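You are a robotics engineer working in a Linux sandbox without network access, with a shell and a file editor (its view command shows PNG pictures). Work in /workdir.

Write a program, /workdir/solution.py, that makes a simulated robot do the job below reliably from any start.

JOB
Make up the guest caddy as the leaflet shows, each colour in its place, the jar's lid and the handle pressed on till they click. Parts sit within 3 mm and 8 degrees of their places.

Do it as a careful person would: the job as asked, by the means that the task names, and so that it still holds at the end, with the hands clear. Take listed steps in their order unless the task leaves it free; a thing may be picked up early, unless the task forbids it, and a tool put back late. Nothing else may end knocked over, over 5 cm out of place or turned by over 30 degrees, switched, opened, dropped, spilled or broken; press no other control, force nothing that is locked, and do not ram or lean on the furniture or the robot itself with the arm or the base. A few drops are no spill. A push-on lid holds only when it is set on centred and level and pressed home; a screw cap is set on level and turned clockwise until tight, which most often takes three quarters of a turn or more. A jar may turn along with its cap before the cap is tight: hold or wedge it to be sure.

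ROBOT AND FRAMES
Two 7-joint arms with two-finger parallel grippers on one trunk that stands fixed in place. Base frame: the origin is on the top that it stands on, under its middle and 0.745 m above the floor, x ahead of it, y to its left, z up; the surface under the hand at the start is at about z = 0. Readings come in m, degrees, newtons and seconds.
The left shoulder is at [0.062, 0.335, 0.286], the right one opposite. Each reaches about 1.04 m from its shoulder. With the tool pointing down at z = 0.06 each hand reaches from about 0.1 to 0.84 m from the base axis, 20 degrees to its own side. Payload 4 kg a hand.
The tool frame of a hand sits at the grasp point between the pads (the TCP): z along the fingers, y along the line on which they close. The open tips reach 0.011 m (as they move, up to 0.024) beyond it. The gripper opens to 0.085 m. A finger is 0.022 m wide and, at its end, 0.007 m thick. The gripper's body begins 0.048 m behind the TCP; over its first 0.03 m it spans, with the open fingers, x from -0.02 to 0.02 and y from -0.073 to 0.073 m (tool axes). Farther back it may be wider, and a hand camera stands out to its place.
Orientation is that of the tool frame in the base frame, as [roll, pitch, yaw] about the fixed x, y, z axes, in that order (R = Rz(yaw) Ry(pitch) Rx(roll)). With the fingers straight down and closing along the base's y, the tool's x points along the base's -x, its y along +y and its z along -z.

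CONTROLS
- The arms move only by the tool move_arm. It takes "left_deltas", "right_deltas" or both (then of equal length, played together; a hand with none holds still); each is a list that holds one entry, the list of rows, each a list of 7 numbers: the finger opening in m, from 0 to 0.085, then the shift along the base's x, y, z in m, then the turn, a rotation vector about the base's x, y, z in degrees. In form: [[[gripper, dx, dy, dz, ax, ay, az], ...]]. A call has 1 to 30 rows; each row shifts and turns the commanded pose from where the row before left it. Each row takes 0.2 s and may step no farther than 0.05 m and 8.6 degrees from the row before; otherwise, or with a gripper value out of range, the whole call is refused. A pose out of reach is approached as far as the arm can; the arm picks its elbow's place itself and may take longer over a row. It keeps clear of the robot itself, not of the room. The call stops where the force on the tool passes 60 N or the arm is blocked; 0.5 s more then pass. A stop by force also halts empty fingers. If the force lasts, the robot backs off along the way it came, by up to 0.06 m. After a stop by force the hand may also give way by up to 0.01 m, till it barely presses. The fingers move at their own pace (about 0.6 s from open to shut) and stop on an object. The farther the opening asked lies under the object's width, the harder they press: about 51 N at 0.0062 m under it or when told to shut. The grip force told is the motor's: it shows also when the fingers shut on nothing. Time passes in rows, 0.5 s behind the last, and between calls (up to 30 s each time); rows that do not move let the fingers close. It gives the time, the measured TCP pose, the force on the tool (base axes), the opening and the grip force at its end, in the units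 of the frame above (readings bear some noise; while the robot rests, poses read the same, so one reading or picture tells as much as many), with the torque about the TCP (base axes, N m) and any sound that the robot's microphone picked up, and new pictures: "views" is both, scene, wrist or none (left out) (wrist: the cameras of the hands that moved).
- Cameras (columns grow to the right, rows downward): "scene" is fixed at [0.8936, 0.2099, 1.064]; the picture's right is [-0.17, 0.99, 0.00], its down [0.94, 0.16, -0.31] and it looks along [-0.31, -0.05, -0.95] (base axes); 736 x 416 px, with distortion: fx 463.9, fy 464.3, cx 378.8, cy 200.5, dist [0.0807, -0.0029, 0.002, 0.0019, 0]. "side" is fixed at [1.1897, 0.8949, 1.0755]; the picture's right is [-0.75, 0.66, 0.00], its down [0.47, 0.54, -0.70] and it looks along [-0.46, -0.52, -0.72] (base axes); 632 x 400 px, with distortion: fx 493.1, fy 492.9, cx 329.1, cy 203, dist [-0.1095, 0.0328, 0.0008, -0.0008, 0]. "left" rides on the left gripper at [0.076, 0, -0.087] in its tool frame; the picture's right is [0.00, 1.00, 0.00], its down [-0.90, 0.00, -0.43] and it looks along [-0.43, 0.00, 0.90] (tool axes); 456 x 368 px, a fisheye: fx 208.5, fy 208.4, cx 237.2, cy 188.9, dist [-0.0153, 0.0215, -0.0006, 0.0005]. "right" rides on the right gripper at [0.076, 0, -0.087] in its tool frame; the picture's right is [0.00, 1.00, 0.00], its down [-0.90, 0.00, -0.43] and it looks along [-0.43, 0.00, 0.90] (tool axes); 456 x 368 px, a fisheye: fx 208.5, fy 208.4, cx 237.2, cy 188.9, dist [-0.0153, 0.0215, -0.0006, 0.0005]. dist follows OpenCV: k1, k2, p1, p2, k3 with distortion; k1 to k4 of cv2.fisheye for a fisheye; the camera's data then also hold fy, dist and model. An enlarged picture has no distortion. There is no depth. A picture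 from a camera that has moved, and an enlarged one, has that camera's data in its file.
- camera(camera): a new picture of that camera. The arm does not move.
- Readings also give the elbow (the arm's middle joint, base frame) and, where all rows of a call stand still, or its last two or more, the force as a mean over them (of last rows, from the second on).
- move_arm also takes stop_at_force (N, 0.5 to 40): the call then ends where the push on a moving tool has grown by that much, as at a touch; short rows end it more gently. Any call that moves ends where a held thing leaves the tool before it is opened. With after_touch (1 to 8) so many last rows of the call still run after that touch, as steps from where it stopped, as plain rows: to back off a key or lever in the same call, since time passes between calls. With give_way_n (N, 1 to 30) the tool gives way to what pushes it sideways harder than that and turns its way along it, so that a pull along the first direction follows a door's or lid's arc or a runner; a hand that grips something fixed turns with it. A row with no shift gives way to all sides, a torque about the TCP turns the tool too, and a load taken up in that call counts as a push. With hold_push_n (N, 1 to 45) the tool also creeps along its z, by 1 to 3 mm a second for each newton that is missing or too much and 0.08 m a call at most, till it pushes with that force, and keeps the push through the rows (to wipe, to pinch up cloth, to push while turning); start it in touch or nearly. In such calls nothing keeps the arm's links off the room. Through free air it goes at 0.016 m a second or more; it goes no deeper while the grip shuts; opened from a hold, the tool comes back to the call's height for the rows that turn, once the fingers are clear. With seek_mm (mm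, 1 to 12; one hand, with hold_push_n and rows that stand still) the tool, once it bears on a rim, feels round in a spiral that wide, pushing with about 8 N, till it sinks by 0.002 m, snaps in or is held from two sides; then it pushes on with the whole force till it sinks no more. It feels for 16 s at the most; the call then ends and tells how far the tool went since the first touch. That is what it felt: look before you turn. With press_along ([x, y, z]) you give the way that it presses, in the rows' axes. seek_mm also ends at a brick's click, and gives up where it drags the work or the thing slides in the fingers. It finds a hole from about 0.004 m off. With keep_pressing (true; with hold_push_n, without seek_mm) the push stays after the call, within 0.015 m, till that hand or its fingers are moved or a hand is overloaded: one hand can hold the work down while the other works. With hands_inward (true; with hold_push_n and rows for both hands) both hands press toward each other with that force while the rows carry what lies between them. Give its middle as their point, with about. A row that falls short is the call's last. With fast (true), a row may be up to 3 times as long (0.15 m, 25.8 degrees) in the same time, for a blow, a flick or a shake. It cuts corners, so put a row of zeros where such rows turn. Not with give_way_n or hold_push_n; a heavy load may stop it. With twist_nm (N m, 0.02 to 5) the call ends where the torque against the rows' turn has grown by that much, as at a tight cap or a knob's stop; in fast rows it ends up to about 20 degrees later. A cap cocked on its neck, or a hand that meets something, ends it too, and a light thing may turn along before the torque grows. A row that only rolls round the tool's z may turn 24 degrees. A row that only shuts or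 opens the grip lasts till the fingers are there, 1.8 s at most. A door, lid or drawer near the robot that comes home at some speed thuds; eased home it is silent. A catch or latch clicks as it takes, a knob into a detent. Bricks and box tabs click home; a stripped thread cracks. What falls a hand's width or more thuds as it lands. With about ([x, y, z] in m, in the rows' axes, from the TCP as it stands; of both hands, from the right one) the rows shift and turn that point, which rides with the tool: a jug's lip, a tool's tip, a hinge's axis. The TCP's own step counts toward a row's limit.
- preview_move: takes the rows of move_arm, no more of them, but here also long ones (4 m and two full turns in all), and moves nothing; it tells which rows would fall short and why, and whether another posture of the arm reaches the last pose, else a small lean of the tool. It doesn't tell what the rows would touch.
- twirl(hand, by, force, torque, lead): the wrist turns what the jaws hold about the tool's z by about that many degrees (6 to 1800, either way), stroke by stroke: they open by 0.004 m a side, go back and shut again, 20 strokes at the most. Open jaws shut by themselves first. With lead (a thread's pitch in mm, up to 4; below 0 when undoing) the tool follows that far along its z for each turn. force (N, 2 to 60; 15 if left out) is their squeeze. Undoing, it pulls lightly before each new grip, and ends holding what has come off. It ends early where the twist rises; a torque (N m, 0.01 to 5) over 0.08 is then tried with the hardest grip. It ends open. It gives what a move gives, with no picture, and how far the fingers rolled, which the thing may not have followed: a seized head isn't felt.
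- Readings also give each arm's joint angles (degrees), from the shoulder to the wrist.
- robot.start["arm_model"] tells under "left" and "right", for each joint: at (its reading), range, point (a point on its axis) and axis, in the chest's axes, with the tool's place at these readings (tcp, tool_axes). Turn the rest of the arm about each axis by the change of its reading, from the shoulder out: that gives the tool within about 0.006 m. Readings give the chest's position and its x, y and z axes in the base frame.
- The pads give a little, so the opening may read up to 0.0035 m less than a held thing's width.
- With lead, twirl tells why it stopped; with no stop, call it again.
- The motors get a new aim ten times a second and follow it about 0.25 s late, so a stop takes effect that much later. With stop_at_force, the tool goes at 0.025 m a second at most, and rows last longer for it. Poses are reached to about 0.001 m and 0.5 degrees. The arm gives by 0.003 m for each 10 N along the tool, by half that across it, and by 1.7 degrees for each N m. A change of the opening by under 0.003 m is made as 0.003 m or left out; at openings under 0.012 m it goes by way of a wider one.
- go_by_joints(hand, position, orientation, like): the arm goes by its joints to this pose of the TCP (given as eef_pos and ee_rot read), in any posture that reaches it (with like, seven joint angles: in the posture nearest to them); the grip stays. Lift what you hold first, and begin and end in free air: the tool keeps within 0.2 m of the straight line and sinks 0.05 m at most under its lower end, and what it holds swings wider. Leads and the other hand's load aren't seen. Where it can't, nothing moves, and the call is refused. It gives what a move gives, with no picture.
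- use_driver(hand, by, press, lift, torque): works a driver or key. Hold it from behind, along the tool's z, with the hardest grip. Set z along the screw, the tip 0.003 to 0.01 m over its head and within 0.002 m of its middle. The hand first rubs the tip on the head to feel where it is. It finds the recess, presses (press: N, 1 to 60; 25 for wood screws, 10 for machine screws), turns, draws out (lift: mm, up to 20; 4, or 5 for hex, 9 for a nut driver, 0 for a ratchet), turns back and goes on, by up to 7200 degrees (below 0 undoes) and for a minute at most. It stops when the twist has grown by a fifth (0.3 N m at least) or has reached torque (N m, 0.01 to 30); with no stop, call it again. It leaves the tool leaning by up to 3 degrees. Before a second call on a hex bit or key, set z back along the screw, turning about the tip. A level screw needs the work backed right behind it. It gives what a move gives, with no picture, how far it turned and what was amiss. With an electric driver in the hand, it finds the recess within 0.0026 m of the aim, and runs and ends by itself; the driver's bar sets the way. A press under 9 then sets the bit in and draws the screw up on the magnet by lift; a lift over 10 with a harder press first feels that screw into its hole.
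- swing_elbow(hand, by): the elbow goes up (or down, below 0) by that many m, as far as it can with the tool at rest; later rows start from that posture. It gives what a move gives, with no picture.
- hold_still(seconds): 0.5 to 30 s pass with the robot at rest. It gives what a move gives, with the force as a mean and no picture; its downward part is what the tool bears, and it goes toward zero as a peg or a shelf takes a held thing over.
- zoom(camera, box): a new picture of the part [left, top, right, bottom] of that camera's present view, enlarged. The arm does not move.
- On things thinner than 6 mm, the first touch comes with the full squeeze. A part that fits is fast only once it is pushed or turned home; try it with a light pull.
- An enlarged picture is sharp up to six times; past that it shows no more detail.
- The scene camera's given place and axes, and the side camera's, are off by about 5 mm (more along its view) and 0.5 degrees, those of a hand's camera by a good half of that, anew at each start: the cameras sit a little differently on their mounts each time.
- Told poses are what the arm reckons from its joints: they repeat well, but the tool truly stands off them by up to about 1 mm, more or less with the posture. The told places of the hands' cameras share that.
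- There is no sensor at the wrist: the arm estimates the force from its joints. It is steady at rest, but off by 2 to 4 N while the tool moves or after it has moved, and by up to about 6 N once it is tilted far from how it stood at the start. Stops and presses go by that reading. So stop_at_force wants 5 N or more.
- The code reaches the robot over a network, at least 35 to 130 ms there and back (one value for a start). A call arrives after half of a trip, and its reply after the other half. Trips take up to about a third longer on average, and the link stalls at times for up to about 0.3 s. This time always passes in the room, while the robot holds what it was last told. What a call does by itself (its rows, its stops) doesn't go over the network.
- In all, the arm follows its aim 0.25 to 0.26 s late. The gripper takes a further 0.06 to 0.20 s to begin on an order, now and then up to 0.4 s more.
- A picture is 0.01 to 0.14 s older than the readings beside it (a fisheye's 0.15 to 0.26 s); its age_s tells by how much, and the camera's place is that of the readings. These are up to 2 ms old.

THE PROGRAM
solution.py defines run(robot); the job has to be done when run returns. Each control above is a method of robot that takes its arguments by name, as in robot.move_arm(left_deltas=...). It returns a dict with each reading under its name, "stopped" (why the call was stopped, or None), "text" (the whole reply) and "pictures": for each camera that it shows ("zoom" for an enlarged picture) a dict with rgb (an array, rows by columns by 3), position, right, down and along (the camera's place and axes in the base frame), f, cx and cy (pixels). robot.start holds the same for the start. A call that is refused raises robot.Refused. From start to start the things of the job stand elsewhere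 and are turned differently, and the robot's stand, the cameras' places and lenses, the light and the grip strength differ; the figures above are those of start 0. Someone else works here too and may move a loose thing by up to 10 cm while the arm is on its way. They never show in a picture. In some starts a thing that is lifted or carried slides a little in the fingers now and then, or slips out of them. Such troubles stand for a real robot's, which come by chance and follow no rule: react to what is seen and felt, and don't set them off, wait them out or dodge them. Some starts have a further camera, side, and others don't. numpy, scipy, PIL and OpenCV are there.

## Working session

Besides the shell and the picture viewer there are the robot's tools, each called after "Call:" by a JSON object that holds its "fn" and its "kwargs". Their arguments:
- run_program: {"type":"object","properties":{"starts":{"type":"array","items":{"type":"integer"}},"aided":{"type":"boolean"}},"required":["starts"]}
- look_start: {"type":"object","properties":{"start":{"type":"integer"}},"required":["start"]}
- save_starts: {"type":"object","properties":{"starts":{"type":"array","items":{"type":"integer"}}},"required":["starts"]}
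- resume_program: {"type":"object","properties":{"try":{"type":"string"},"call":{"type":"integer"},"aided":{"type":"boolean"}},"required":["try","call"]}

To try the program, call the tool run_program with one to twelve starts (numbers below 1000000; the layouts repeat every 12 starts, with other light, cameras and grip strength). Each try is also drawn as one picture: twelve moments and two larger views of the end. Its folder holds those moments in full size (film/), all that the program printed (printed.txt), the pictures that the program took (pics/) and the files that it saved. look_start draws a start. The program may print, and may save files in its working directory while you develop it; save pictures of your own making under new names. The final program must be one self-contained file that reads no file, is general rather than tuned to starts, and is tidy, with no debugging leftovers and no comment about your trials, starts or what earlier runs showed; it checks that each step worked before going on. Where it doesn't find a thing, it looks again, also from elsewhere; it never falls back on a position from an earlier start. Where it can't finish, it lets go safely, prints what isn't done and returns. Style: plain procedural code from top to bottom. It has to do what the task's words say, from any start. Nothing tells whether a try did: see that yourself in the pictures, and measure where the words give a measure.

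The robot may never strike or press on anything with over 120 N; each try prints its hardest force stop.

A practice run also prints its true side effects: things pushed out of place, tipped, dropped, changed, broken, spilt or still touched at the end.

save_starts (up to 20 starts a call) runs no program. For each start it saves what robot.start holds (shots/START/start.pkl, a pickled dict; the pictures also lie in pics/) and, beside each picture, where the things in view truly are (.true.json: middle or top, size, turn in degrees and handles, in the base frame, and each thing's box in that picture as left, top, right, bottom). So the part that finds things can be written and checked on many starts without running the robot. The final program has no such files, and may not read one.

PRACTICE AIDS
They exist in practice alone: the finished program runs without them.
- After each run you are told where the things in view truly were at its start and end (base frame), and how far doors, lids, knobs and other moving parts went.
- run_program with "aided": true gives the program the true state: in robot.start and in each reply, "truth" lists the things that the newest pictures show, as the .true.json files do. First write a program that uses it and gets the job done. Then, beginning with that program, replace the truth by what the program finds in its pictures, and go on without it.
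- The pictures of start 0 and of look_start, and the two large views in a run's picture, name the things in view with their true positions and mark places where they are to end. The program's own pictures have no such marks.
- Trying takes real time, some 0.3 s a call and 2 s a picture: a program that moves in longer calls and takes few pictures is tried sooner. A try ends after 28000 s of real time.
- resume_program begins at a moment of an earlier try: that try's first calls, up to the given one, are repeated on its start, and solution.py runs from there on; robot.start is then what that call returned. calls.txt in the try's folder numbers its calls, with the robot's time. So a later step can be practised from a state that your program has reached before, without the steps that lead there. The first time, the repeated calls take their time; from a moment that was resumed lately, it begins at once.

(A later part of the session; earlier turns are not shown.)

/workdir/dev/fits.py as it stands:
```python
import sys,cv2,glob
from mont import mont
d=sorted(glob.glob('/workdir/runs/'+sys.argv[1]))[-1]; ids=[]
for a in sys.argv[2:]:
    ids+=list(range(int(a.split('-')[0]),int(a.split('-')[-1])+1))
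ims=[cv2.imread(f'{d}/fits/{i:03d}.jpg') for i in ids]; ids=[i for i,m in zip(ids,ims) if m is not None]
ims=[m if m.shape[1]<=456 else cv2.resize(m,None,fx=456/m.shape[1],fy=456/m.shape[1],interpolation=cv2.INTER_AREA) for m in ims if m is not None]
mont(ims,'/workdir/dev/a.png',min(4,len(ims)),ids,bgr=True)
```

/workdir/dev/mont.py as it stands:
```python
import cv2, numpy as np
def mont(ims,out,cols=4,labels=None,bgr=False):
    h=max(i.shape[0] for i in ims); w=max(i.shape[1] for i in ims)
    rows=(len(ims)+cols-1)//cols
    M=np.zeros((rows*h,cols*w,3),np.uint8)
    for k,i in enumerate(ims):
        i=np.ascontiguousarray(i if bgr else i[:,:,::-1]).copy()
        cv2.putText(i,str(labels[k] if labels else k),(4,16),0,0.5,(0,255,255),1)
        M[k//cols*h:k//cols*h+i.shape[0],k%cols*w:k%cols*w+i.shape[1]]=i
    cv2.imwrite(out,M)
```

Call:
{"fn": "run_program", "kwargs": {"starts": [12,13,14,15,16,17,18,19,20,21,22,23]}}

```text
start 12: the program ran to its end; ended at 364 s after 204 calls; force stops 0; side effects: guest cross is still touched; picture: runs/019_start12/film.png
truly, at the start (base frame, m): long divider middle [0.668, 0.21, 0.029], turned 90.0 degrees; short divider middle [0.605, -0.045, 0.029], turned 90.0 degrees; short divider middle [0.605, 0.465, 0.029], turned 90.0 degrees; bottle block middle [0.437, 0.005, 0.034], turned 90.0 degrees; bottle block middle [0.437, 0.415, 0.034], turned 90.0 degrees; toothbrush block middle [0.437, -0.095, 0.034], turned 90.0 degrees; soap dish middle [0.667, -0.11, 0.034], turned 174.0 degrees; lavender soap middle [0.665, -0.03, 0.023], turned 90.0 degrees; travel shampoo bottle middle [0.562, -0.194, 0.054], turned 146.0 degrees; travel conditioner bottle middle [0.688, 0.553, 0.054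], turned 137.0 degrees; travel body wash bottle middle [0.644, -0.179, 0.054], turned -74.0 degrees; travel lotion bottle middle [0.492, -0.188, 0.054], turned -65.0 degrees; travel toothbrush middle [0.428, 0.554, 0.076], turned 90.0 degrees; travel toothbrush middle [0.478, 0.602, 0.076], turned 90.0 degrees; bath cap carton middle [0.437, 0.502, 0.047], turned 90.0 degrees; nail kit carton middle [0.522, 0.406, 0.047], turned 90.0 degrees
truly, at the end (base frame, m): long divider middle [0.545, 0.21, 0.035], turned 90.0 degrees; short divider middle [0.545, 0.177, 0.035], turned 180.0 degrees; short divider middle [0.365, 0.618, 0.325], turned -50.0 degrees; bottle block middle [0.437, 0.005, 0.034], turned 90.0 degrees; bottle block middle [0.437, 0.415, 0.034], turned 90.0 degrees; toothbrush block middle [0.437, -0.095, 0.034], turned 90.0 degrees; soap dish middle [0.667, -0.11, 0.034], turned 174.0 degrees; lavender soap middle [0.665, -0.03, 0.023], turned 90.0 degrees; travel shampoo bottle middle [0.562, -0.194, 0.054], turned 146.0 degrees; travel conditioner bottle middle [0.688, 0.553, 0.054], turned 137.0 degrees; travel body wash bottle middle [0.644, -0.179, 0.054], turned -74.0 degrees; travel lotion bottle middle [0.492, -0.188, 0.054], turned -65.0 degrees; travel toothbrush middle [0.428, 0.554, 0.076], turned 90.0 degrees; travel toothbrush middle [0.478, 0.602, 0.076], turned 90.0 degrees; bath cap carton middle [0.437, 0.502, 0.047], turned 90.0 degrees; nail kit carton middle [0.522, 0.406, 0.047], turned 90.0 degrees
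Stopped: there is no room to put it down
Not done: right short divider, left bottle block, right bottle block, toothbrush block, soap dish, green bottle, yellow bottle, blue bottle, pink bottle, teal toothbrush, red toothbrush, jar, soap, jar's lid, orange carton, white carton, handle

start 13: the program ran to its end; ended at 1128 s after 652 calls; force stops 0; side effects: none; picture: runs/019_start13/film.png
truly, at the start (base frame, m): long divider middle [0.668, 0.21, 0.029], turned 90.0 degrees; short divider middle [0.605, -0.045, 0.029], turned 90.0 degrees; short divider middle [0.605, 0.465, 0.029], turned 90.0 degrees; bottle block middle [0.528, 0.003, 0.034], turned 28.0 degrees; bottle block middle [0.437, 0.415, 0.034], turned 90.0 degrees; toothbrush block middle [0.521, -0.177, 0.034], turned 138.0 degrees; soap dish middle [0.625, -0.183, 0.034], turned -145.0 degrees; lavender soap middle [0.668, -0.016, 0.023], turned 37.0 degrees; travel shampoo bottle middle [0.652, -0.09, 0.054], turned 173.0 degrees; travel conditioner bottle middle [0.438, 0.595, 0.054], turned 166.0 degrees; travel body wash bottle middle [0.45, -0.119, 0.054], turned 58.0 degrees; travel lotion bottle middle [0.567, -0.076, 0.054], turned -40.0 degrees; travel toothbrush middle [0.428, 0.554, 0.076], turned 90.0 degrees; travel toothbrush middle [0.478, 0.602, 0.076], turned 90.0 degrees; bath cap carton middle [0.437, 0.502, 0.047], turned 90.0 degrees; nail kit carton middle [0.522, 0.406, 0.047], turned 90.0 degrees
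truly, at the end (base frame, m): long divider middle [0.544, 0.21, 0.035], turned 90.0 degrees; short divider middle [0.544, 0.177, 0.035], turned -180.0 degrees; short divider middle [0.544, 0.243, 0.035], turned -180.0 degrees; bottle block middle [0.512, 0.132, 0.04], turned 90.0 degrees; bottle block middle [0.512, 0.289, 0.04], turned 90.0 degrees; toothbrush block middle [0.51, 0.211, 0.04], turned 90.0 degrees; soap dish middle [0.579, 0.131, 0.04], turned -90.0 degrees; lavender soap middle [0.579, 0.131, 0.067], turned 90.0 degrees; travel shampoo bottle middle [0.513, 0.112, 0.06], turned 174.0 degrees; travel conditioner bottle middle [0.512, 0.152, 0.06], turned -178.0 degrees; travel body wash bottle middle [0.512, 0.268, 0.06], turned 57.0 degrees; travel lotion bottle middle [0.513, 0.308, 0.06], turned -40.0 degrees; travel toothbrush middle [0.513, 0.196, 0.082], turned 90.0 degrees; travel toothbrush middle [0.513, 0.226, 0.082], turned 90.0 degrees; bath cap carton middle [0.579, 0.267, 0.053], turned 90.0 degrees; nail kit carton middle [0.578, 0.31, 0.053], turned 90.0 degrees

start 14: the program ran to its end; ended at 1100 s after 659 calls; force stops 0; side effects: none; picture: runs/019_start14/film.png
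truly, at the start (base frame, m): long divider middle [0.55, -0.041, 0.029], turned 45.0 degrees; short divider middle [0.325, -0.177, 0.029], turned 45.0 degrees; short divider middle [0.686, 0.184, 0.029], turned 45.0 degrees; bottle block middle [0.242, -0.023, 0.034], turned 45.0 degrees; bottle block middle [0.572, 0.325, 0.034], turned 59.0 degrees; toothbrush block middle [0.171, -0.093, 0.034], turned 45.0 degrees; soap dish middle [0.295, -0.09, 0.034], turned 45.0 degrees; lavender soap middle [0.356, -0.235, 0.023], turned 93.0 degrees; travel shampoo bottle middle [0.316, -0.298, 0.054], turned 28.0 degrees; travel conditioner bottle middle [0.771, 0.259, 0.054], turned -121.0 degrees; travel body wash bottle middle [0.188, -0.163, 0.054], turned 76.0 degrees; travel lotion bottle middle [0.267, -0.177, 0.054], turned -179.0 degrees; travel toothbrush middle [0.624, 0.372, 0.076], turned 45.0 degrees; travel toothbrush middle [0.693, 0.371, 0.076], turned 45.0 degrees; bath cap carton middle [0.784, 0.175, 0.047], turned -132.0 degrees; nail kit carton middle [0.585, 0.201, 0.047], turned 45.0 degrees
truly, at the end (base frame, m): long divider middle [0.463, 0.046, 0.035], turned 45.0 degrees; short divider middle [0.44, 0.022, 0.035], turned -45.0 degrees; short divider middle [0.486, 0.069, 0.035], turned -45.0 degrees; bottle block middle [0.383, 0.014, 0.04], turned 45.0 degrees; bottle block middle [0.495, 0.123, 0.04], turned 45.0 degrees; toothbrush block middle [0.438, 0.07, 0.04], turned 46.0 degrees; soap dish middle [0.432, -0.034, 0.04], turned 45.0 degrees; lavender soap middle [0.433, -0.035, 0.067], turned 45.0 degrees; travel shampoo bottle middle [0.369, 0.0, 0.06], turned 33.0 degrees; travel conditioner bottle middle [0.398, 0.029,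 0.06], turned -117.0 degrees; travel body wash bottle middle [0.48, 0.11, 0.06], turned 77.0 degrees; travel lotion bottle middle [0.509, 0.137, 0.06], turned -179.0 degrees; travel toothbrush middle [0.43, 0.057, 0.082], turned 45.0 degrees; travel toothbrush middle [0.451, 0.078, 0.082], turned 44.0 degrees; bath cap carton middle [0.528, 0.063, 0.053], turned -135.0 degrees; nail kit carton middle [0.557, 0.092, 0.053], turned 45.0 degrees

start 15: the program ran to its end; ended at 456 s after 281 calls; force stops 0; side effects: none; picture: runs/019_start15/film.png
truly, at the start (base frame, m): long divider middle [0.668, 0.21, 0.029], turned 90.0 degrees; short divider middle [0.605, -0.045, 0.029], turned 90.0 degrees; short divider middle [0.605, 0.465, 0.029], turned 90.0 degrees; bottle block middle [0.437, 0.005, 0.034], turned 90.0 degrees; bottle block middle [0.437, 0.415, 0.034], turned 90.0 degrees; toothbrush block middle [0.437, -0.095, 0.034], turned 90.0 degrees; soap dish middle [0.539, -0.016, 0.034], turned 1.0 degrees; lavender soap middle [0.667, -0.11, 0.023], turned 110.0 degrees; travel shampoo bottle middle [0.547, -0.142, 0.054], turned -136.0 degrees; travel conditioner bottle middle [0.595, 0.607, 0.054], turned -160.0 degrees; travel body wash bottle middle [0.461, -0.181, 0.054], turned 178.0 degrees; travel lotion bottle middle [0.617, -0.183, 0.054], turned 138.0 degrees; travel toothbrush middle [0.428, 0.554, 0.076], turned 90.0 degrees; travel toothbrush middle [0.478, 0.602, 0.076], turned 90.0 degrees; bath cap carton middle [0.437, 0.502, 0.047], turned 90.0 degrees; nail kit carton middle [0.658, 0.401, 0.047], turned -69.0 degrees
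truly, at the end (base frame, m): long divider middle [0.546, 0.21, 0.035], turned 90.0 degrees; short divider middle [0.605, -0.045, 0.029], turned 90.0 degrees; short divider middle [0.605, 0.465, 0.029], turned 90.0 degrees; bottle block middle [0.437, 0.005, 0.034], turned 90.0 degrees; bottle block middle [0.437, 0.415, 0.034], turned 90.0 degrees; toothbrush block middle [0.437, -0.095, 0.034], turned 90.0 degrees; soap dish middle [0.546, -0.071, 0.034], turned 0.0 degrees; lavender soap middle [0.667, -0.11, 0.023], turned 110.0 degrees; travel shampoo bottle middle [0.547, -0.142, 0.054], turned -136.0 degrees; travel conditioner bottle middle [0.595, 0.607, 0.054], turned -160.0 degrees; travel body wash bottle middle [0.461, -0.181, 0.054], turned 178.0 degrees; travel lotion bottle middle [0.617, -0.183, 0.054], turned 138.0 degrees; travel toothbrush middle [0.428, 0.554, 0.076], turned 90.0 degrees; travel toothbrush middle [0.478, 0.602, 0.076], turned 90.0 degrees; bath cap carton middle [0.437, 0.502, 0.047], turned 90.0 degrees; nail kit carton middle [0.658, 0.401, 0.047], turned -69.0 degrees
Stopped: not in its place
Not done: left short divider, right short divider, left bottle block, right bottle block, toothbrush block, soap dish, green bottle, yellow bottle, blue bottle, pink bottle, teal toothbrush, red toothbrush, jar, soap, jar's lid, orange carton, white carton, handle

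start 16: the program ran to its end; ended at 787 s after 465 calls; force stops 0; side effects: none; picture: runs/019_start16/film.png
truly, at the start (base frame, m): long divider middle [0.668, 0.21, 0.029], turned 90.0 degrees; short divider middle [0.605, -0.045, 0.029], turned 90.0 degrees; short divider middle [0.605, 0.465, 0.029], turned 90.0 degrees; bottle block middle [0.437, 0.005, 0.034], turned 90.0 degrees; bottle block middle [0.437, 0.415, 0.034], turned 90.0 degrees; toothbrush block middle [0.537, -0.102, 0.034], turned -94.0 degrees; soap dish middle [0.522, -0.005, 0.034], turned 90.0 degrees; lavender soap middle [0.676, -0.089, 0.023], turned -129.0 degrees; travel shampoo bottle middle [0.673, -0.013, 0.054], turned 43.0 degrees; travel conditioner bottle middle [0.548, 0.567, 0.054], turned -172.0 degrees; travel body wash bottle middle [0.595, -0.17, 0.054], turned 135.0 degrees; travel lotion bottle middle [0.472, -0.165, 0.054], turned 118.0 degrees; travel toothbrush middle [0.428, 0.554, 0.076], turned 90.0 degrees; travel toothbrush middle [0.478, 0.602, 0.076], turned 90.0 degrees; bath cap carton middle [0.437, 0.502, 0.047], turned 90.0 degrees; nail kit carton middle [0.65, 0.439, 0.047], turned 6.0 degrees
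truly, at the end (base frame, m): long divider middle [0.545, 0.209, 0.035], turned 90.0 degrees; short divider middle [0.545, 0.176, 0.035], turned -180.0 degrees; short divider middle [0.544, 0.242, 0.035], turned 0.0 degrees; bottle block middle [0.512, 0.13, 0.04], turned 90.0 degrees; bottle block middle [0.509, 0.286, 0.04], turned 90.0 degrees; toothbrush block middle [0.511, 0.21, 0.04], turned -90.0 degrees; soap dish middle [0.579, 0.13, 0.04], turned 90.0 degrees; lavender soap middle [0.676, -0.089, 0.023], turned -129.0 degrees; travel shampoo bottle middle [0.512, 0.11, 0.06], turned 55.0 degrees; travel conditioner bottle middle [0.512, 0.151, 0.06], turned -169.0 degrees; travel body wash bottle middle [0.51, 0.266, 0.06], turned 124.0 degrees; travel lotion bottle middle [0.515, -0.007, 0.026], turned 31.0 degrees; travel toothbrush middle [0.428, 0.554, 0.076], turned 90.0 degrees; travel toothbrush middle [0.478, 0.602, 0.076], turned 90.0 degrees; bath cap carton middle [0.437, 0.502, 0.047], turned 90.0 degrees; nail kit carton middle [0.65, 0.439, 0.047], turned 6.0 degrees
Stopped: no way to take it
Not done: pink bottle, teal toothbrush, red toothbrush, jar, soap, jar's lid, orange carton, white carton, handle

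start 17: the program ran to its end; ended at 284 s after 167 calls; force stops 0; side effects: guest long is still touched; picture: runs/019_start17/film.png
truly, at the start (base frame, m): long divider middle [0.585, -0.076, 0.029], turned 45.0 degrees; short divider middle [0.361, -0.212, 0.029], turned 45.0 degrees; short divider middle [0.721, 0.148, 0.029], turned 45.0 degrees; bottle block middle [0.277, -0.058, 0.034], turned 45.0 degrees; bottle block middle [0.567, 0.232, 0.034], turned 45.0 degrees; toothbrush block middle [0.206, -0.129, 0.034], turned 45.0 degrees; soap dish middle [0.33, -0.125, 0.034], turned 45.0 degrees; lavender soap middle [0.4, -0.29, 0.023], turned -113.0 degrees; travel shampoo bottle middle [0.272, -0.254, 0.054], turned -49.0 degrees; travel conditioner bottle middle [0.702, 0.289, 0.054], turned 145.0 degrees; travel body wash bottle middle [0.195, -0.201, 0.054], turned -110.0 degrees; travel lotion bottle middle [0.329, -0.322, 0.054], turned 169.0 degrees; travel toothbrush middle [0.659, 0.337, 0.076], turned 45.0 degrees; travel toothbrush middle [0.728, 0.335, 0.076], turned 45.0 degrees; bath cap carton middle [0.629, 0.293, 0.047], turned 45.0 degrees; nail kit carton middle [0.621, 0.165, 0.047], turned 45.0 degrees
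truly, at the end (base frame, m): long divider middle [0.38, -0.602, 0.331], turned 50.0 degrees; short divider middle [0.361, -0.212, 0.029], turned 45.0 degrees; short divider middle [0.721, 0.148, 0.029], turned 45.0 degrees; bottle block middle [0.277, -0.058, 0.034], turned 45.0 degrees; bottle block middle [0.567, 0.232, 0.034], turned 45.0 degrees; toothbrush block middle [0.206, -0.129, 0.034], turned 45.0 degrees; soap dish middle [0.33, -0.125, 0.034], turned 45.0 degrees; lavender soap middle [0.4, -0.29, 0.023], turned -113.0 degrees; travel shampoo bottle middle [0.272, -0.254, 0.054], turned -49.0 degrees; travel conditioner bottle middle [0.702, 0.289, 0.054], turned 145.0 degrees; travel body wash bottle middle [0.195, -0.201, 0.054], turned -110.0 degrees; travel lotion bottle middle [0.329, -0.322, 0.054], turned 169.0 degrees; travel toothbrush middle [0.659, 0.337, 0.076], turned 45.0 degrees; travel toothbrush middle [0.728, 0.335, 0.076], turned 45.0 degrees; bath cap carton middle [0.629, 0.293, 0.047], turned 45.0 degrees; nail kit carton middle [0.621, 0.165, 0.047], turned 45.0 degrees
Stopped: there is no room to put it down
Not done: long divider, left short divider, right short divider, left bottle block, right bottle block, toothbrush block, soap dish, green bottle, yellow bottle, blue bottle, pink bottle, teal toothbrush, red toothbrush, jar, soap, jar's lid, orange carton, white carton, handle

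start 18: the program ran to its end; ended at 862 s after 473 calls; force stops 0; side effects: none; picture: runs/019_start18/film.png
truly, at the start (base frame, m): long divider middle [0.55, -0.041, 0.029], turned 45.0 degrees; short divider middle [0.325, -0.177, 0.029], turned 45.0 degrees; short divider middle [0.686, 0.184, 0.029], turned 45.0 degrees; bottle block middle [0.242, -0.023, 0.034], turned 45.0 degrees; bottle block middle [0.532, 0.267, 0.034], turned 45.0 degrees; toothbrush block middle [0.171, -0.093, 0.034], turned 45.0 degrees; soap dish middle [0.295, -0.09, 0.034], turned 45.0 degrees; lavender soap middle [0.378, -0.209, 0.023], turned 45.0 degrees; travel shampoo bottle middle [0.161, -0.168, 0.054], turned 1.0 degrees; travel conditioner bottle middle [0.73, 0.327, 0.054], turned -147.0 degrees; travel body wash bottle middle [0.318, -0.236, 0.054], turned 119.0 degrees; travel lotion bottle middle [0.231, -0.127, 0.054], turned 11.0 degrees; travel toothbrush middle [0.624, 0.372, 0.076], turned 45.0 degrees; travel toothbrush middle [0.693, 0.371, 0.076], turned 45.0 degrees; bath cap carton middle [0.593, 0.329, 0.047], turned 45.0 degrees; nail kit carton middle [0.694, 0.12, 0.047], turned -46.0 degrees
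truly, at the end (base frame, m): long divider middle [0.463, 0.046, 0.035], turned 45.0 degrees; short divider middle [0.44, 0.023, 0.035], turned -45.0 degrees; short divider middle [0.486, 0.069, 0.035], turned -45.0 degrees; bottle block middle [0.386, 0.013, 0.04], turned 45.0 degrees; bottle block middle [0.496, 0.125, 0.04], turned 45.0 degrees; toothbrush block middle [0.439, 0.069, 0.04], turned 45.0 degrees; soap dish middle [0.431, -0.034, 0.04], turned 46.0 degrees; lavender soap middle [0.378, -0.209, 0.023], turned 45.0 degrees; travel shampoo bottle middle [0.372, -0.001, 0.06], turned 6.0 degrees; travel conditioner bottle middle [0.4, 0.028, 0.06], turned -132.0 degrees; travel body wash bottle middle [0.481, 0.111, 0.06], turned 114.0 degrees; travel lotion bottle middle [0.51, 0.139, 0.06], turned 11.0 degrees; travel toothbrush middle [0.624, 0.372, 0.076], turned 45.0 degrees; travel toothbrush middle [0.693, 0.371, 0.076], turned 45.0 degrees; bath cap carton middle [0.593, 0.329, 0.047], turned 45.0 degrees; nail kit carton middle [0.694, 0.12, 0.047], turned -46.0 degrees
Stopped: not found
Not done: teal toothbrush, red toothbrush, jar, soap, jar's lid, orange carton, white carton, handle

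start 19: the program ran to its end; ended at 731 s after 448 calls; force stops 0; side effects: none; picture: runs/019_start19/film.png
truly, at the start (base frame, m): long divider middle [0.668, 0.21, 0.029], turned 90.0 degrees; short divider middle [0.605, -0.045, 0.029], turned 90.0 degrees; short divider middle [0.605, 0.465, 0.029], turned 90.0 degrees; bottle block middle [0.437, 0.005, 0.034], turned 90.0 degrees; bottle block middle [0.437, 0.415, 0.034], turned 90.0 degrees; toothbrush block middle [0.602, -0.171, 0.034], turned -110.0 degrees; soap dish middle [0.522, -0.005, 0.034], turned 90.0 degrees; lavender soap middle [0.66, -0.083, 0.023], turned 73.0 degrees; travel shampoo bottle middle [0.52, -0.185, 0.054], turned 163.0 degrees; travel conditioner bottle middle [0.555, 0.579, 0.054], turned 122.0 degrees; travel body wash bottle middle [0.479, -0.119, 0.054], turned 125.0 degrees; travel lotion bottle middle [0.525, -0.095, 0.054], turned 90.0 degrees; travel toothbrush middle [0.428, 0.554, 0.076], turned 90.0 degrees; travel toothbrush middle [0.478, 0.602, 0.076], turned 90.0 degrees; bath cap carton middle [0.516, 0.402, 0.047], turned 130.0 degrees; nail kit carton middle [0.671, 0.527, 0.047], turned -114.0 degrees
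truly, at the end (base frame, m): long divider middle [0.545, 0.21, 0.035], turned 90.0 degrees; short divider middle [0.545, 0.177, 0.035], turned 180.0 degrees; short divider middle [0.545, 0.243, 0.035], turned 0.0 degrees; bottle block middle [0.512, 0.133, 0.04], turned 90.0 degrees; bottle block middle [0.511, 0.288, 0.04], turned 90.0 degrees; toothbrush block middle [0.512, 0.21, 0.04], turned -90.0 degrees; soap dish middle [0.579, 0.131, 0.04], turned 90.0 degrees; lavender soap middle [0.66, -0.083, 0.023], turned 73.0 degrees; travel shampoo bottle middle [0.513, 0.113, 0.06], turned 163.0 degrees; travel conditioner bottle middle [0.555, 0.579, 0.054], turned 122.0 degrees; travel body wash bottle middle [0.479, -0.119, 0.054], turned 125.0 degrees; travel lotion bottle middle [0.525, -0.095, 0.054], turned 90.0 degrees; travel toothbrush middle [0.428, 0.554, 0.076], turned 90.0 degrees; travel toothbrush middle [0.478, 0.602, 0.076], turned 90.0 degrees; bath cap carton middle [0.546, 0.41, 0.047], turned 90.0 degrees; nail kit carton middle [0.671, 0.527, 0.047], turned -114.0 degrees
Stopped: not in its place
Not done: yellow bottle, blue bottle, pink bottle, teal toothbrush, red toothbrush, jar, soap, jar's lid, orange carton, white carton, handle

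start 20: the program ran to its end; ended at 350 s after 226 calls; force stops 0; side effects: none; picture: runs/019_start20/film.png
truly, at the start (base frame, m): long divider middle [0.668, 0.21, 0.029], turned 90.0 degrees; short divider middle [0.605, -0.045, 0.029], turned 90.0 degrees; short divider middle [0.605, 0.465, 0.029], turned 90.0 degrees; bottle block middle [0.437, 0.005, 0.034], turned 90.0 degrees; bottle block middle [0.437, 0.415, 0.034], turned 90.0 degrees; toothbrush block middle [0.457, -0.091, 0.034], turned -88.0 degrees; soap dish middle [0.522, -0.005, 0.034], turned 90.0 degrees; lavender soap middle [0.528, -0.18, 0.023], turned 149.0 degrees; travel shampoo bottle middle [0.687, -0.146, 0.054], turned -48.0 degrees; travel conditioner bottle middle [0.566, 0.595, 0.054], turned -85.0 degrees; travel body wash bottle middle [0.408, -0.153, 0.054], turned 125.0 degrees; travel lotion bottle middle [0.652, -0.095, 0.054], turned 178.0 degrees; travel toothbrush middle [0.428, 0.554, 0.076], turned 90.0 degrees; travel toothbrush middle [0.478, 0.602, 0.076], turned 90.0 degrees; bath cap carton middle [0.437, 0.502, 0.047], turned 90.0 degrees; nail kit carton middle [0.56, 0.429, 0.047], turned -179.0 degrees
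truly, at the end (base frame, m): long divider middle [0.545, 0.21, 0.035], turned 90.0 degrees; short divider middle [0.545, 0.177, 0.035], turned 180.0 degrees; short divider middle [0.625, 0.442, 0.024], turned 101.0 degrees; bottle block middle [0.437, 0.005, 0.034], turned 90.0 degrees; bottle block middle [0.437, 0.415, 0.034], turned 90.0 degrees; toothbrush block middle [0.457, -0.091, 0.034], turned -88.0 degrees; soap dish middle [0.522, -0.005, 0.034], turned 90.0 degrees; lavender soap middle [0.528, -0.18, 0.023], turned 149.0 degrees; travel shampoo bottle middle [0.687, -0.146, 0.054], turned -48.0 degrees; travel conditioner bottle middle [0.566, 0.595, 0.054], turned -85.0 degrees; travel body wash bottle middle [0.408, -0.153, 0.054], turned 125.0 degrees; travel lotion bottle middle [0.652, -0.095, 0.054], turned 178.0 degrees; travel toothbrush middle [0.428, 0.554, 0.076], turned 90.0 degrees; travel toothbrush middle [0.478, 0.602, 0.076], turned 90.0 degrees; bath cap carton middle [0.437, 0.502, 0.047], turned 90.0 degrees; nail kit carton middle [0.526, 0.411, 0.047], turned -90.0 degrees
Stopped: no way to take it
Not done: right short divider, left bottle block, right bottle block, toothbrush block, soap dish, green bottle, yellow bottle, blue bottle, pink bottle, teal toothbrush, red toothbrush, jar, soap, jar's lid, orange carton, white carton, handle

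start 21: the program ran to its end; ended at 1196 s after 681 calls; force stops 0; side effects: none; picture: runs/019_start21/film.png
truly, at the start (base frame, m): long divider middle [0.668, 0.21, 0.029], turned 90.0 degrees; short divider middle [0.605, -0.045, 0.029], turned 90.0 degrees; short divider middle [0.605, 0.465, 0.029], turned 90.0 degrees; bottle block middle [0.437, 0.005, 0.034], turned 90.0 degrees; bottle block middle [0.437, 0.415, 0.034], turned 90.0 degrees; toothbrush block middle [0.46, -0.09, 0.034], turned -1.0 degrees; soap dish middle [0.522, -0.005, 0.034], turned 90.0 degrees; lavender soap middle [0.67, -0.085, 0.023], turned -88.0 degrees; travel shampoo bottle middle [0.513, -0.171, 0.054], turned 9.0 degrees; travel conditioner bottle middle [0.619, 0.601, 0.054], turned -84.0 degrees; travel body wash bottle middle [0.362, -0.166, 0.014], turned -88.0 degrees; travel lotion bottle middle [0.613, -0.147, 0.054], turned -30.0 degrees; travel toothbrush middle [0.428, 0.554, 0.076], turned 90.0 degrees; travel toothbrush middle [0.478, 0.602, 0.076], turned 90.0 degrees; bath cap carton middle [0.65, 0.538, 0.047], turned 171.0 degrees; nail kit carton middle [0.665, 0.388, 0.047], turned 92.0 degrees
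truly, at the end (base frame, m): long divider middle [0.545, 0.21, 0.035], turned 90.0 degrees; short divider middle [0.544, 0.177, 0.035], turned 180.0 degrees; short divider middle [0.545, 0.243, 0.035], turned -180.0 degrees; bottle block middle [0.512, 0.132, 0.04], turned 90.0 degrees; bottle block middle [0.512, 0.288, 0.04], turned 90.0 degrees; toothbrush block middle [0.51, 0.21, 0.04], turned -90.0 degrees; soap dish middle [0.58, 0.132, 0.04], turned 90.0 degrees; lavender soap middle [0.58, 0.131, 0.067], turned -90.0 degrees; travel shampoo bottle middle [0.512, 0.112, 0.06], turned 9.0 degrees; travel conditioner bottle middle [0.512, 0.152, 0.06], turned -84.0 degrees; travel body wash bottle middle [0.512, 0.269, 0.06], turned 73.0 degrees; travel lotion bottle middle [0.512, 0.308, 0.06], turned -29.0 degrees; travel toothbrush middle [0.514, 0.195, 0.082], turned 90.0 degrees; travel toothbrush middle [0.513, 0.225, 0.082], turned 89.0 degrees; bath cap carton middle [0.579, 0.268, 0.053], turned 90.0 degrees; nail kit carton middle [0.579, 0.309, 0.053], turned 90.0 degrees

start 22: the program ran to its end; ended at 1078 s after 631 calls; force stops 0; side effects: none; picture: runs/019_start22/film.png
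truly, at the start (base frame, m): long divider middle [0.668, 0.21, 0.029], turned 90.0 degrees; short divider middle [0.605, -0.045, 0.029], turned 90.0 degrees; short divider middle [0.605, 0.465, 0.029], turned 90.0 degrees; bottle block middle [0.437, 0.005, 0.034], turned 90.0 degrees; bottle block middle [0.437, 0.415, 0.034], turned 90.0 degrees; toothbrush block middle [0.437, -0.095, 0.034], turned 90.0 degrees; soap dish middle [0.522, -0.005, 0.034], turned 90.0 degrees; lavender soap middle [0.687, -0.092, 0.023], turned 106.0 degrees; travel shampoo bottle middle [0.553, -0.162, 0.054], turned -78.0 degrees; travel conditioner bottle middle [0.681, 0.546, 0.054], turned -112.0 degrees; travel body wash bottle middle [0.437, -0.172, 0.054], turned 90.0 degrees; travel lotion bottle middle [0.525, -0.095, 0.054], turned 90.0 degrees; travel toothbrush middle [0.428, 0.554, 0.076], turned 90.0 degrees; travel toothbrush middle [0.478, 0.602, 0.076], turned 90.0 degrees; bath cap carton middle [0.437, 0.502, 0.047], turned 90.0 degrees; nail kit carton middle [0.522, 0.406, 0.047], turned 90.0 degrees
truly, at the end (base frame, m): long divider middle [0.545, 0.21, 0.035], turned 90.0 degrees; short divider middle [0.545, 0.177, 0.035], turned -180.0 degrees; short divider middle [0.545, 0.243, 0.035], turned 0.0 degrees; bottle block middle [0.513, 0.132, 0.04], turned 90.0 degrees; bottle block middle [0.513, 0.289, 0.04], turned 90.0 degrees; toothbrush block middle [0.51, 0.211, 0.04], turned 89.0 degrees; soap dish middle [0.578, 0.131, 0.04], turned 90.0 degrees; lavender soap middle [0.579, 0.131, 0.067], turned 90.0 degrees; travel shampoo bottle middle [0.512, 0.112, 0.06], turned -78.0 degrees; travel conditioner bottle middle [0.513, 0.152, 0.06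], turned -112.0 degrees; travel body wash bottle middle [0.512, 0.269, 0.06], turned 90.0 degrees; travel lotion bottle middle [0.512, 0.309, 0.06], turned 88.0 degrees; travel toothbrush middle [0.513, 0.196, 0.082], turned 90.0 degrees; travel toothbrush middle [0.514, 0.226, 0.082], turned 88.0 degrees; bath cap carton middle [0.579, 0.268, 0.053], turned 90.0 degrees; nail kit carton middle [0.578, 0.31, 0.053], turned 90.0 degrees

start 23: the program ran to its end; ended at 1142 s after 664 calls; force stops 0; side effects: none; picture: runs/019_start23/film.png
truly, at the start (base frame, m): long divider middle [0.668, 0.21, 0.029], turned 90.0 degrees; short divider middle [0.605, -0.045, 0.029], turned 90.0 degrees; short divider middle [0.605, 0.465, 0.029], turned 90.0 degrees; bottle block middle [0.437, 0.005, 0.034], turned 90.0 degrees; bottle block middle [0.437, 0.415, 0.034], turned 90.0 degrees; toothbrush block middle [0.468, -0.095, 0.034], turned -133.0 degrees; soap dish middle [0.545, -0.011, 0.034], turned -4.0 degrees; lavender soap middle [0.657, -0.084, 0.023], turned 140.0 degrees; travel shampoo bottle middle [0.604, -0.174, 0.054], turned -52.0 degrees; travel conditioner bottle middle [0.557, 0.554, 0.054], turned -123.0 degrees; travel body wash bottle middle [0.416, -0.168, 0.054], turned 64.0 degrees; travel lotion bottle middle [0.511, -0.177, 0.054], turned -43.0 degrees; travel toothbrush middle [0.428, 0.554, 0.076], turned 90.0 degrees; travel toothbrush middle [0.478, 0.602, 0.076], turned 90.0 degrees; bath cap carton middle [0.437, 0.502, 0.047], turned 90.0 degrees; nail kit carton middle [0.522, 0.406, 0.047], turned 90.0 degrees
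truly, at the end (base frame, m): long divider middle [0.545, 0.21, 0.035], turned 90.0 degrees; short divider middle [0.545, 0.177, 0.035], turned 0.0 degrees; short divider middle [0.545, 0.243, 0.035], turned 0.0 degrees; bottle block middle [0.512, 0.133, 0.04], turned 91.0 degrees; bottle block middle [0.512, 0.287, 0.04], turned 90.0 degrees; toothbrush block middle [0.51, 0.21, 0.04], turned -90.0 degrees; soap dish middle [0.58, 0.131, 0.04], turned 90.0 degrees; lavender soap middle [0.58, 0.131, 0.067], turned 90.0 degrees; travel shampoo bottle middle [0.513, 0.113, 0.06], turned -56.0 degrees; travel conditioner bottle middle [0.511, 0.153, 0.06], turned -123.0 degrees; travel body wash bottle middle [0.512, 0.268, 0.06], turned 64.0 degrees; travel lotion bottle middle [0.512, 0.307, 0.06], turned -42.0 degrees; travel toothbrush middle [0.513, 0.195, 0.082], turned 89.0 degrees; travel toothbrush middle [0.512, 0.225, 0.082], turned 90.0 degrees; bath cap carton middle [0.579, 0.267, 0.053], turned 90.0 degrees; nail kit carton middle [0.578, 0.309, 0.053], turned 90.0 degrees
```

```bash
cd /workdir; N=22 python3 dev/sm.py 019_start12 019_start17 019_start15 019_start19 | cut -c1-190
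```

```text
019_start12 placed 3 mean [ 0.4 -0.1  0.9] max [0.6 0.4 2.9] Stopped: there is no room to put it down
Not done: right short divider, left bottle block, right bottle block, toothbrush block, soap dish, green bottle, yellow bottle, blue bottle, pink bottle, teal 
   <> [66] search teal toothbrush 0.3014 0.8988 0.7241 [-119.86 345.31 0.07 -0.33 -0.29 -176.33]
   <> [67] search teal toothbrush 0.1964 0.6091 0.5455 [-179.04 409.35 5.5 80.25 42.05 23.62]
   <> [68] search teal toothbrush 0.1895 0.5621 0.5141 [-206.26 435.26 -8. -80.54 93.94 -123.06]
   <> [70] search red toothbrush 0.297 0.5829 0.4793 [ -34.9 350.75 4.82 36.54 -105.19 -105.17]
   <> [71] search red toothbrush 0.2598 0.5882 0.2557 [-138.28 513.82 -7.15 80.58 -74.8 102.39]
   <> [72] search red toothbrush 0.2261 0.5165 0.4146 [-136.72 486.45 -6.81 19. 95.28 -65.98]
   <right short divider> [152] put right short divider short 2.7195 off [-0.05 0.17 2.72 0.04 -0.48 0.01] [1.2, -1.4, 2.5]
   <right short divider> [156] PLACE right short divider False [ 0.15 0.35 2.91 -0.79 -0.44 179.88]
   <right short divider> [156] plan right short divider True left 0.006 0.019 15.8131
   <right short divider> [166] fit 40 measure_in_hand short divider 0.63 [-0.59 -0.37 0.1 0.04 -0.58 -0.18]
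   <right short divider> [166] fit 41 measure_in_hand short divider 0.94 [ 3.01 0.26 10.46 0.27 -10.48 -0.05]
   <right short divider> [173] put right short divider short 9.2333 off [-0.83 0.06 9.23 0.02 -0.27 0.04] [-2.0, -1.1, 0.6]
   <right short divider> [181] put right short divider short 25.2402 off [-1.09 -0.07 25.24 0.02 -0.21 0.02] [-0.6, -0.2, 0.6]
   <right short divider> [191] put right short divider short 18.5597 off [ 0.15 -0.22 18.56 -0.04 -0.17 0.05] [-1.4, 0.6, 2.2]
   <right short divider> [201] put right short divider short 18.7996 off [ 0.07 -0.37 18.8 -0.01 -0.18 0.12] [-2.2, -0.5, 3.3]
   <right short divider> [204] END real 621
019_start17 placed 1 mean [-0.1  0.6  2.8] max [0.1 0.6 2.8] Stopped: there is no room to put it down
Not done: long divider, left short divider, right short divider, left bottle block, right bottle block, toothbrush block, soap dish, green bottle, yellow bottl
   <> [64] search right bottle block 0.2227 0.526 0.3156 [ 217.51 -140.53 -11.76 0.33 0.09 -0.12]
   <> [65] search right bottle block 0.2105 0.4654 0.1861 [217.52 -93.88 -11.97 -0.02 0.03 0.05]
   <> [66] search right bottle block 0.2034 0.5537 0.2715 [217.56 -59.15 -11.84 0.17 0.06 0.03]
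   <> [67] search right bottle block 0.3325 0.6488 0.3211 [ 205.42 -127.64 29.1 68.92 69.49 68.46]
   <> [68] search right bottle block 0.3252 0.5896 0.4563 [-170.36 176.5 29.75 11.83 122.05 120.73]
   <> [69] search right bottle block 0.3251 0.6229 0.5925 [-88.7 203.21 40.36 89.97 -1.28 -0.15]
   <> [70] search right bottle block 0.4332 0.6667 0.2971 [ 199.05 -140.55 17.19 -0.15 90.05 -0.1 ]
   <> [71] search right bottle block 0.4263 0.624 0.5881 [-117.06 203. 27.8 -0.79 90.13 -0.27]
   <> [72] search right bottle block 0.3378 0.5 0.1186 [ 199. -105.55 17.08 -0.03 89.97 0.01]
   <> [73] search right bottle block 0.3095 0.6279 0.1373 [ 198.99 -162.44 17.01 0.03 89.97 -0.05]
   <long divider> [103] fit 29 measure_host tray 0.94 [ 2.03 -1.42 0.38 -0. -0. -0.2 ]
   <long divider> [109] put long divider short 2.8254 off [ 0.34 0.11 2.83 0.36 0.08 -0.1 ] [1.2, -0.8, 1.5]
   <long divider> [113] PLACE long divider False [-0.1 0.63 2.76 0.24 0.3 -0.09]
   <long divider> [113] plan long divider True right 0.006 0.019 15.8217
   <long divider> [134] put long divider short 14.3432 off [ 1.21 1.72 14.34 0.04 0.05 0.02] [1.7, 1.1, 1.8]
   <long divider> [144] put long divider short 14.6055 off [ 0.4 -0.11 14.61 -0.15 0.24 -0.04] [0.2, -0.7, 3.3]
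   <long divider> [154] put long divider short 14.0155 off [-0.13 0.2 14.02 -0.29 0.27 -0.04] [-0.5, 0.7, 1.1]
   <long divider> [164] put long divider short 13.6511 off [-0.31 0.21 13.65 -0.56 0.17 -0.12] [0.3, 1.4, 1.4]
   <long divider> [167] END real 501
019_start15 placed 1 mean [ 0.8 -0.6 -0.3] max [0.8 0.6 0.3] Stopped: not in its place
Not done: left short divider, right short divider, left bottle block, right bottle block, toothbrush block, soap dish, green bottle, yellow bottle, blue bottle, pink bottle, 
   <> [67] search teal toothbrush 0.2529 0.6576 0.4061 [-179.78 397.84 4.46 53.65 72.57 -9.6 ]
   <> [69] search red toothbrush 0.2637 0.6208 0.3917 [ -23.54 349.24 4.71 42.02 -100.68 -100.62]
   <> [70] search red toothbrush 0.2269 0.4659 0.1818 [-160.67 447.72 -6.71 78.16 53.08 53.12]
   <left short divider> [118] search left short divider 1.1328 1.0 1.0 [ 60.25 -254.85 0.04 -0.04 -0.58 0.06]
   <left short divider> [118] find_again left short divider [ 60.25 -254.85 0.04 -0.04 -0.58 0.06]
   <left short divider> [118] plan left short divider True left 0.006 0.019 13.3331
   <left short divider> [131] search left short divider 1.0948 1.0 1.0 [ 60.57 -254.89 0.05 -0.05 -0.51 0.07]
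   <left short divider> [131] find_again left short divider [ 60.57 -254.89 0.05 -0.05 -0.51 0.07]
   <left short divider> [131] plan left short divider True left 0.006 0.019 13.3835
   <left short divider> [147] search left short divider 1.1306 1.0 1.0 [ 60.28 -254.58 0.02 -0.05 -0.29 0.06]
   <left short divider> [147] find_again left short divider [ 60.28 -254.58 0.02 -0.05 -0.29 0.06]
   <left short divider> [147] plan left short divider True right 0.006 0.019 13.2115
   <left short divider> [165] search left short divider 0.9759 1.0 1.0 [ 59.04 -254.32 -0.18 0.01 -0.01 -0.18]
   <left short divider> [165] find_again left short divider [ 59.04 -254.32 -0.18 0.01 -0.01 -0.18]
   <left short divider> [165] plan left short divider True right 0.006 0.019 13.2991
   <left short divider> [180] search left short divider 1.0165 1.0 1.0 [ 59.06 -254.2 -0.19 0.02 0.44 -0.2 ]
   <left short divider> [180] find_again left short divider [ 59.06 -254.2 -0.19 0.02 0.44 -0.2 ]
   <left short divider> [180] plan left short divider True right 0.006 0.019 13.1068
   <left short divider> [195] search left short divider 0.9271 1.0 1.0 [ 58.67 -254.24 -0.12 0.01 0.57 -0.21]
   <left short divider> [195] find_again left short divider [ 58.67 -254.24 -0.12 0.01 0.57 -0.21]
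   <left short divider> [195] plan left short divider True right 0.006 0.019 13.1278
   <left short divider> [206] search left short divider 0.6886 1.0 1.0 [ 58.74 -254.18 -0.13 0.01 0.46 -0.21]
019_start19 placed 8 mean [ 0.2 -0.  -0.4] max [0.7 0.8 1. ] Stopped: not in its place
Not done: yellow bottle, blue bottle, pink bottle, teal toothbrush, red toothbrush, jar, soap, jar's lid, orange carton, white carton, handle
   <> [68] search teal toothbrush 0.3808 0.9588 0.6548 [-120.75 345.91 0.02 0.12 0.15 152.21]
   <> [69] search red toothbrush 0.4625 0.8408 0.7374 [ -70.63 394.24 0.01 0.03 0.07 -172.64]
   <> [70] search red toothbrush 0.196 0.4774 0.3834 [ -33.36 336.18 4.86 32.55 -108.26 -108.25]
   <right bottle block> [204] fit 47 take bottle block 0.26 [ 4.54 4.48 -0.34 -0.06 0.02 0.07]
   <right bottle block> [204] fit 48 take bottle block 0.28 [ 4.87 9.12 0.53 -0.56 -0.23 0.14]
   <right bottle block> [208] search right bottle block 0.7382 0.8225 0.8695 [-87.84 270.18 -3.52 0.9 0.16 -2.05]
   <right bottle block> [208] find_again right bottle block [-87.84 270.18 -3.52 0.9 0.16 -2.05]
   <right bottle block> [208] plan right bottle block True left 0.082 0.085 14.7903
   <yellow bottle> [349] search yellow bottle 0.361 0.6724 0.7723 [ 10.31 369.57 0.53 -0.14 -0.01 0. ]
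   <yellow bottle> [349] fit 79 look_from_above bottle 0.36 [ 0.2 0.3 0.02 -0. 0. -0. ]
   <yellow bottle> [349] fit 80 look_from_above bottle 0.74 [-4.97 2.65 0.37 0. -0. -0. ]
   <yellow bottle> [349] fit 81 look_from_above bottle 0.66 [-0.02 -2.9 0.51 0. -0. 0. ]
   <yellow bottle> [349] fit 82 look_from_above bottle 0.42 [ 0.86 2.87 -0.11 0. 0. 0.04]
   <yellow bottle> [349] fit 83 look_from_above bottle 0.55 [2.94 0.31 0.29 0. 0. 0.91]
   <yellow bottle> [349] fit 84 look_from_above bottle 0.34 [-0.05 4.06 -0.08 0. 0. 0.88]
   <yellow bottle> [349] fit 85 look_from_above bottle 0.34 [-1.51 -0.83 0.04 0. 0. 0.58]
   <yellow bottle> [349] find_again yellow bottle [ 10.31 369.57 0.53 -0.14 -0.01 0. ]
   <yellow bottle> [349] plan yellow bottle True left 0.027 0.04 15.7658
   <yellow bottle> [352] fit 87 take bottle 0.46 [-1.8 -6.55 -0.22 -0.81 -0.23 0. ]
   <yellow bottle> [356] search yellow bottle 0.3252 0.5225 0.7852 [ 10.36 369.65 0.65 -0.1 -0.05 0. ]
   <yellow bottle> [356] fit 90 look_from_above bottle 0.45 [-0.33 -0.07 -0. 0. -0. 0. ]
   <yellow bottle> [356] fit 91 look_from_above bottle 0.54 [ 0.82 -3.07 0.41 0. -0. 0. ]
```

```bash
cd /workdir; awk '/STEP right short/,0' runs/019_start12/log.txt | cut -c1-150 | sed 's/  */ /g'; echo; awk '/STEP long/,0' runs/019_start17/log.txt | cut -c1-150 | sed 's/  */ /g'; cd dev; python3 fits.py 019_start12 38 39 40 41 42 43 44 45 46 47 48 49
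```

```text
[130] STEP right short divider t 246.7 real 461
[130] plan right short divider True left 0.006 0.019 15.0946
[134] fit 35 take short divider 0.99 [-0.58 -1.23 0.15 -0.08 -0.55 0.02]
[140] grip 6.1 35.3
[145] fit 36 measure_in_hand short divider 0.91 [ 0.44 0.3 0. 0.29 -0.45 -0.09]
[146] fit 37 measure_host tray 0.9 [-0.5 -0.69 -0.36 0.01 -0.02 -0.11]
[152] ! move_arm ['stopped in row 20 (left hand): touch']
[152] put right short divider short 2.7195 off [-0.05 0.17 2.72 0.04 -0.48 0.01] [1.2, -1.4, 2.5]
[156] fit 38 let_go short divider 0.99 [-0.11 0.15 0.03 0.24 -0.03 -0.12]
[156] PLACE right short divider False [ 0.15 0.35 2.91 -0.79 -0.44 179.88]
[156] plan right short divider True left 0.006 0.019 15.8131
[159] fit 39 take short divider 0.99 [ 0.87 0.34 -0.02 0.38 -0.06 -0.01]
[162] grip 6.1 35.3
[166] fit 40 measure_in_hand short divider 0.63 [-0.59 -0.37 0.1 0.04 -0.58 -0.18]
[166] fit 41 measure_in_hand short divider 0.94 [ 3.01 0.26 10.46 0.27 -10.48 -0.05]
[167] fit 42 measure_host tray 0.9 [-0.31 -0.1 0.12 0.01 -0.02 0.07]
[173] ! move_arm ['stopped in row 18 (left hand): touch']
[173] put right short divider short 9.2333 off [-0.83 0.06 9.23 0.02 -0.27 0.04] [-2.0, -1.1, 0.6]
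[176] fit 43 measure_in_hand short divider 0.89 [ 0.61 -0.18 0.22 0.1 0.14 0.1 ]
[177] fit 44 measure_host tray 0.87 [ 1.51 0.34 -0.02 0.01 -0. 0.02]
[181] ! move_arm ['stopped in row 10 (left hand): touch']
[181] put right short divider short 25.2402 off [-1.09 -0.07 25.24 0.02 -0.21 0.02] [-0.6, -0.2, 0.6]
[184] fit 45 measure_in_hand short divider 0.88 [-0.09 0.21 0.09 0.13 0.06 0.05]
[185] fit 46 measure_host tray 0.88 [ 0.09 -0.05 -0.03 0. 0. 0.01]
[191] ! move_arm ['stopped in row 13 (left hand): touch']
[191] put right short divider short 18.5597 off [ 0.15 -0.22 18.56 -0.04 -0.17 0.05] [-1.4, 0.6, 2.2]
[194] fit 47 measure_in_hand short divider 0.76 [-0.18 0.11 -0.19 0.16 0.01 -0.07]
[195] fit 48 measure_host tray 0.87 [ 0.17 0.36 -0.09 0.01 -0. 0.01]
[201] ! move_arm ['stopped in row 14 (left hand): touch']
[201] put right short divider short 18.7996 off [ 0.07 -0.37 18.8 -0.01 -0.18 0.12] [-2.2, -0.5, 3.3]
[204] END real 621

[86] STEP long divider t 110.0 real 337
[86] plan long divider True right 0.006 0.019 15.3078
[90] fit 27 take long divider 0.99 [ 0.35 -0.69 -0.11 -0.04 0.29 -0.21]
[98] grip 5.9 38.1
[102] fit 28 measure_in_hand long divider 0.9 [ 0.56 0.12 0.41 0. -0.17 0.29]
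[103] fit 29 measure_host tray 0.94 [ 2.03 -1.42 0.38 -0. -0. -0.2 ]
[109] ! move_arm ['stopped in row 16 (right hand): touch']
[109] put long divider short 2.8254 off [ 0.34 0.11 2.83 0.36 0.08 -0.1 ] [1.2, -0.8, 1.5]
[113] fit 30 let_go long divider 0.94 [-0.05 0.18 -0.06 0.04 -0.01 0. ]
[113] PLACE long divider False [-0.1 0.63 2.76 0.24 0.3 -0.09]
[113] plan long divider True right 0.006 0.019 15.8217
[116] fit 31 take long divider 0.94 [0.19 0.92 0.1 0.11 0.02 0.01]
[124] grip 5.9 38.3
[128] fit 32 measure_in_hand long divider 0.91 [-0.17 0.22 0.75 -0.03 -0.46 -0.16]
[129] fit 33 measure_host tray 0.93 [-0. -0.36 0.07 -0.01 0.01 -0.04]
[134] ! move_arm ['stopped in row 12 (right hand): touch']
[134] put long divider short 14.3432 off [ 1.21 1.72 14.34 0.04 0.05 0.02] [1.7, 1.1, 1.8]
[137] fit 34 measure_in_hand long divider 0.92 [-0.47 0.21 0.01 -0. -0.79 -0.05]
[138] fit 35 measure_host tray 0.96 [-0.23 -0.44 0.02 -0.01 0. 0.01]
[144] ! move_arm ['stopped in row 12 (right hand): touch']
[144] put long divider short 14.6055 off [ 0.4 -0.11 14.61 -0.15 0.24 -0.04] [0.2, -0.7, 3.3]
[147] fit 36 measure_in_hand long divider 0.95 [-0.09 -0.09 0.44 0.01 -0.73 0.01]
[148] fit 37 measure_host tray 0.95 [-0.13 1.41 -0.05 -0.01 -0. 0. ]
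[154] ! move_arm ['stopped in row 13 (right hand): touch']
[154] put long divider short 14.0155 off [-0.13 0.2 14.02 -0.29 0.27 -0.04] [-0.5, 0.7, 1.1]
[157] fit 38 measure_in_hand long divider 0.95 [-0.36 0.01 0.42 0.03 -0.94 -0.01]
[158] fit 39 measure_host tray 0.97 [-0.34 -0.02 -0.08 -0.01 -0. 0.08]
[164] ! move_arm ['stopped in row 12 (right hand): touch']
[164] put long divider short 13.6511 off [-0.31 0.21 13.65 -0.56 0.17 -0.12] [0.3, 1.4, 1.4]
[167] END real 501[ WARN:0@0.031] global loadsave.cpp:275 findDecoder imread_('/workdir/runs/019_start12/fits/049.jpg'): can't open/read file: check file path/integrity
```

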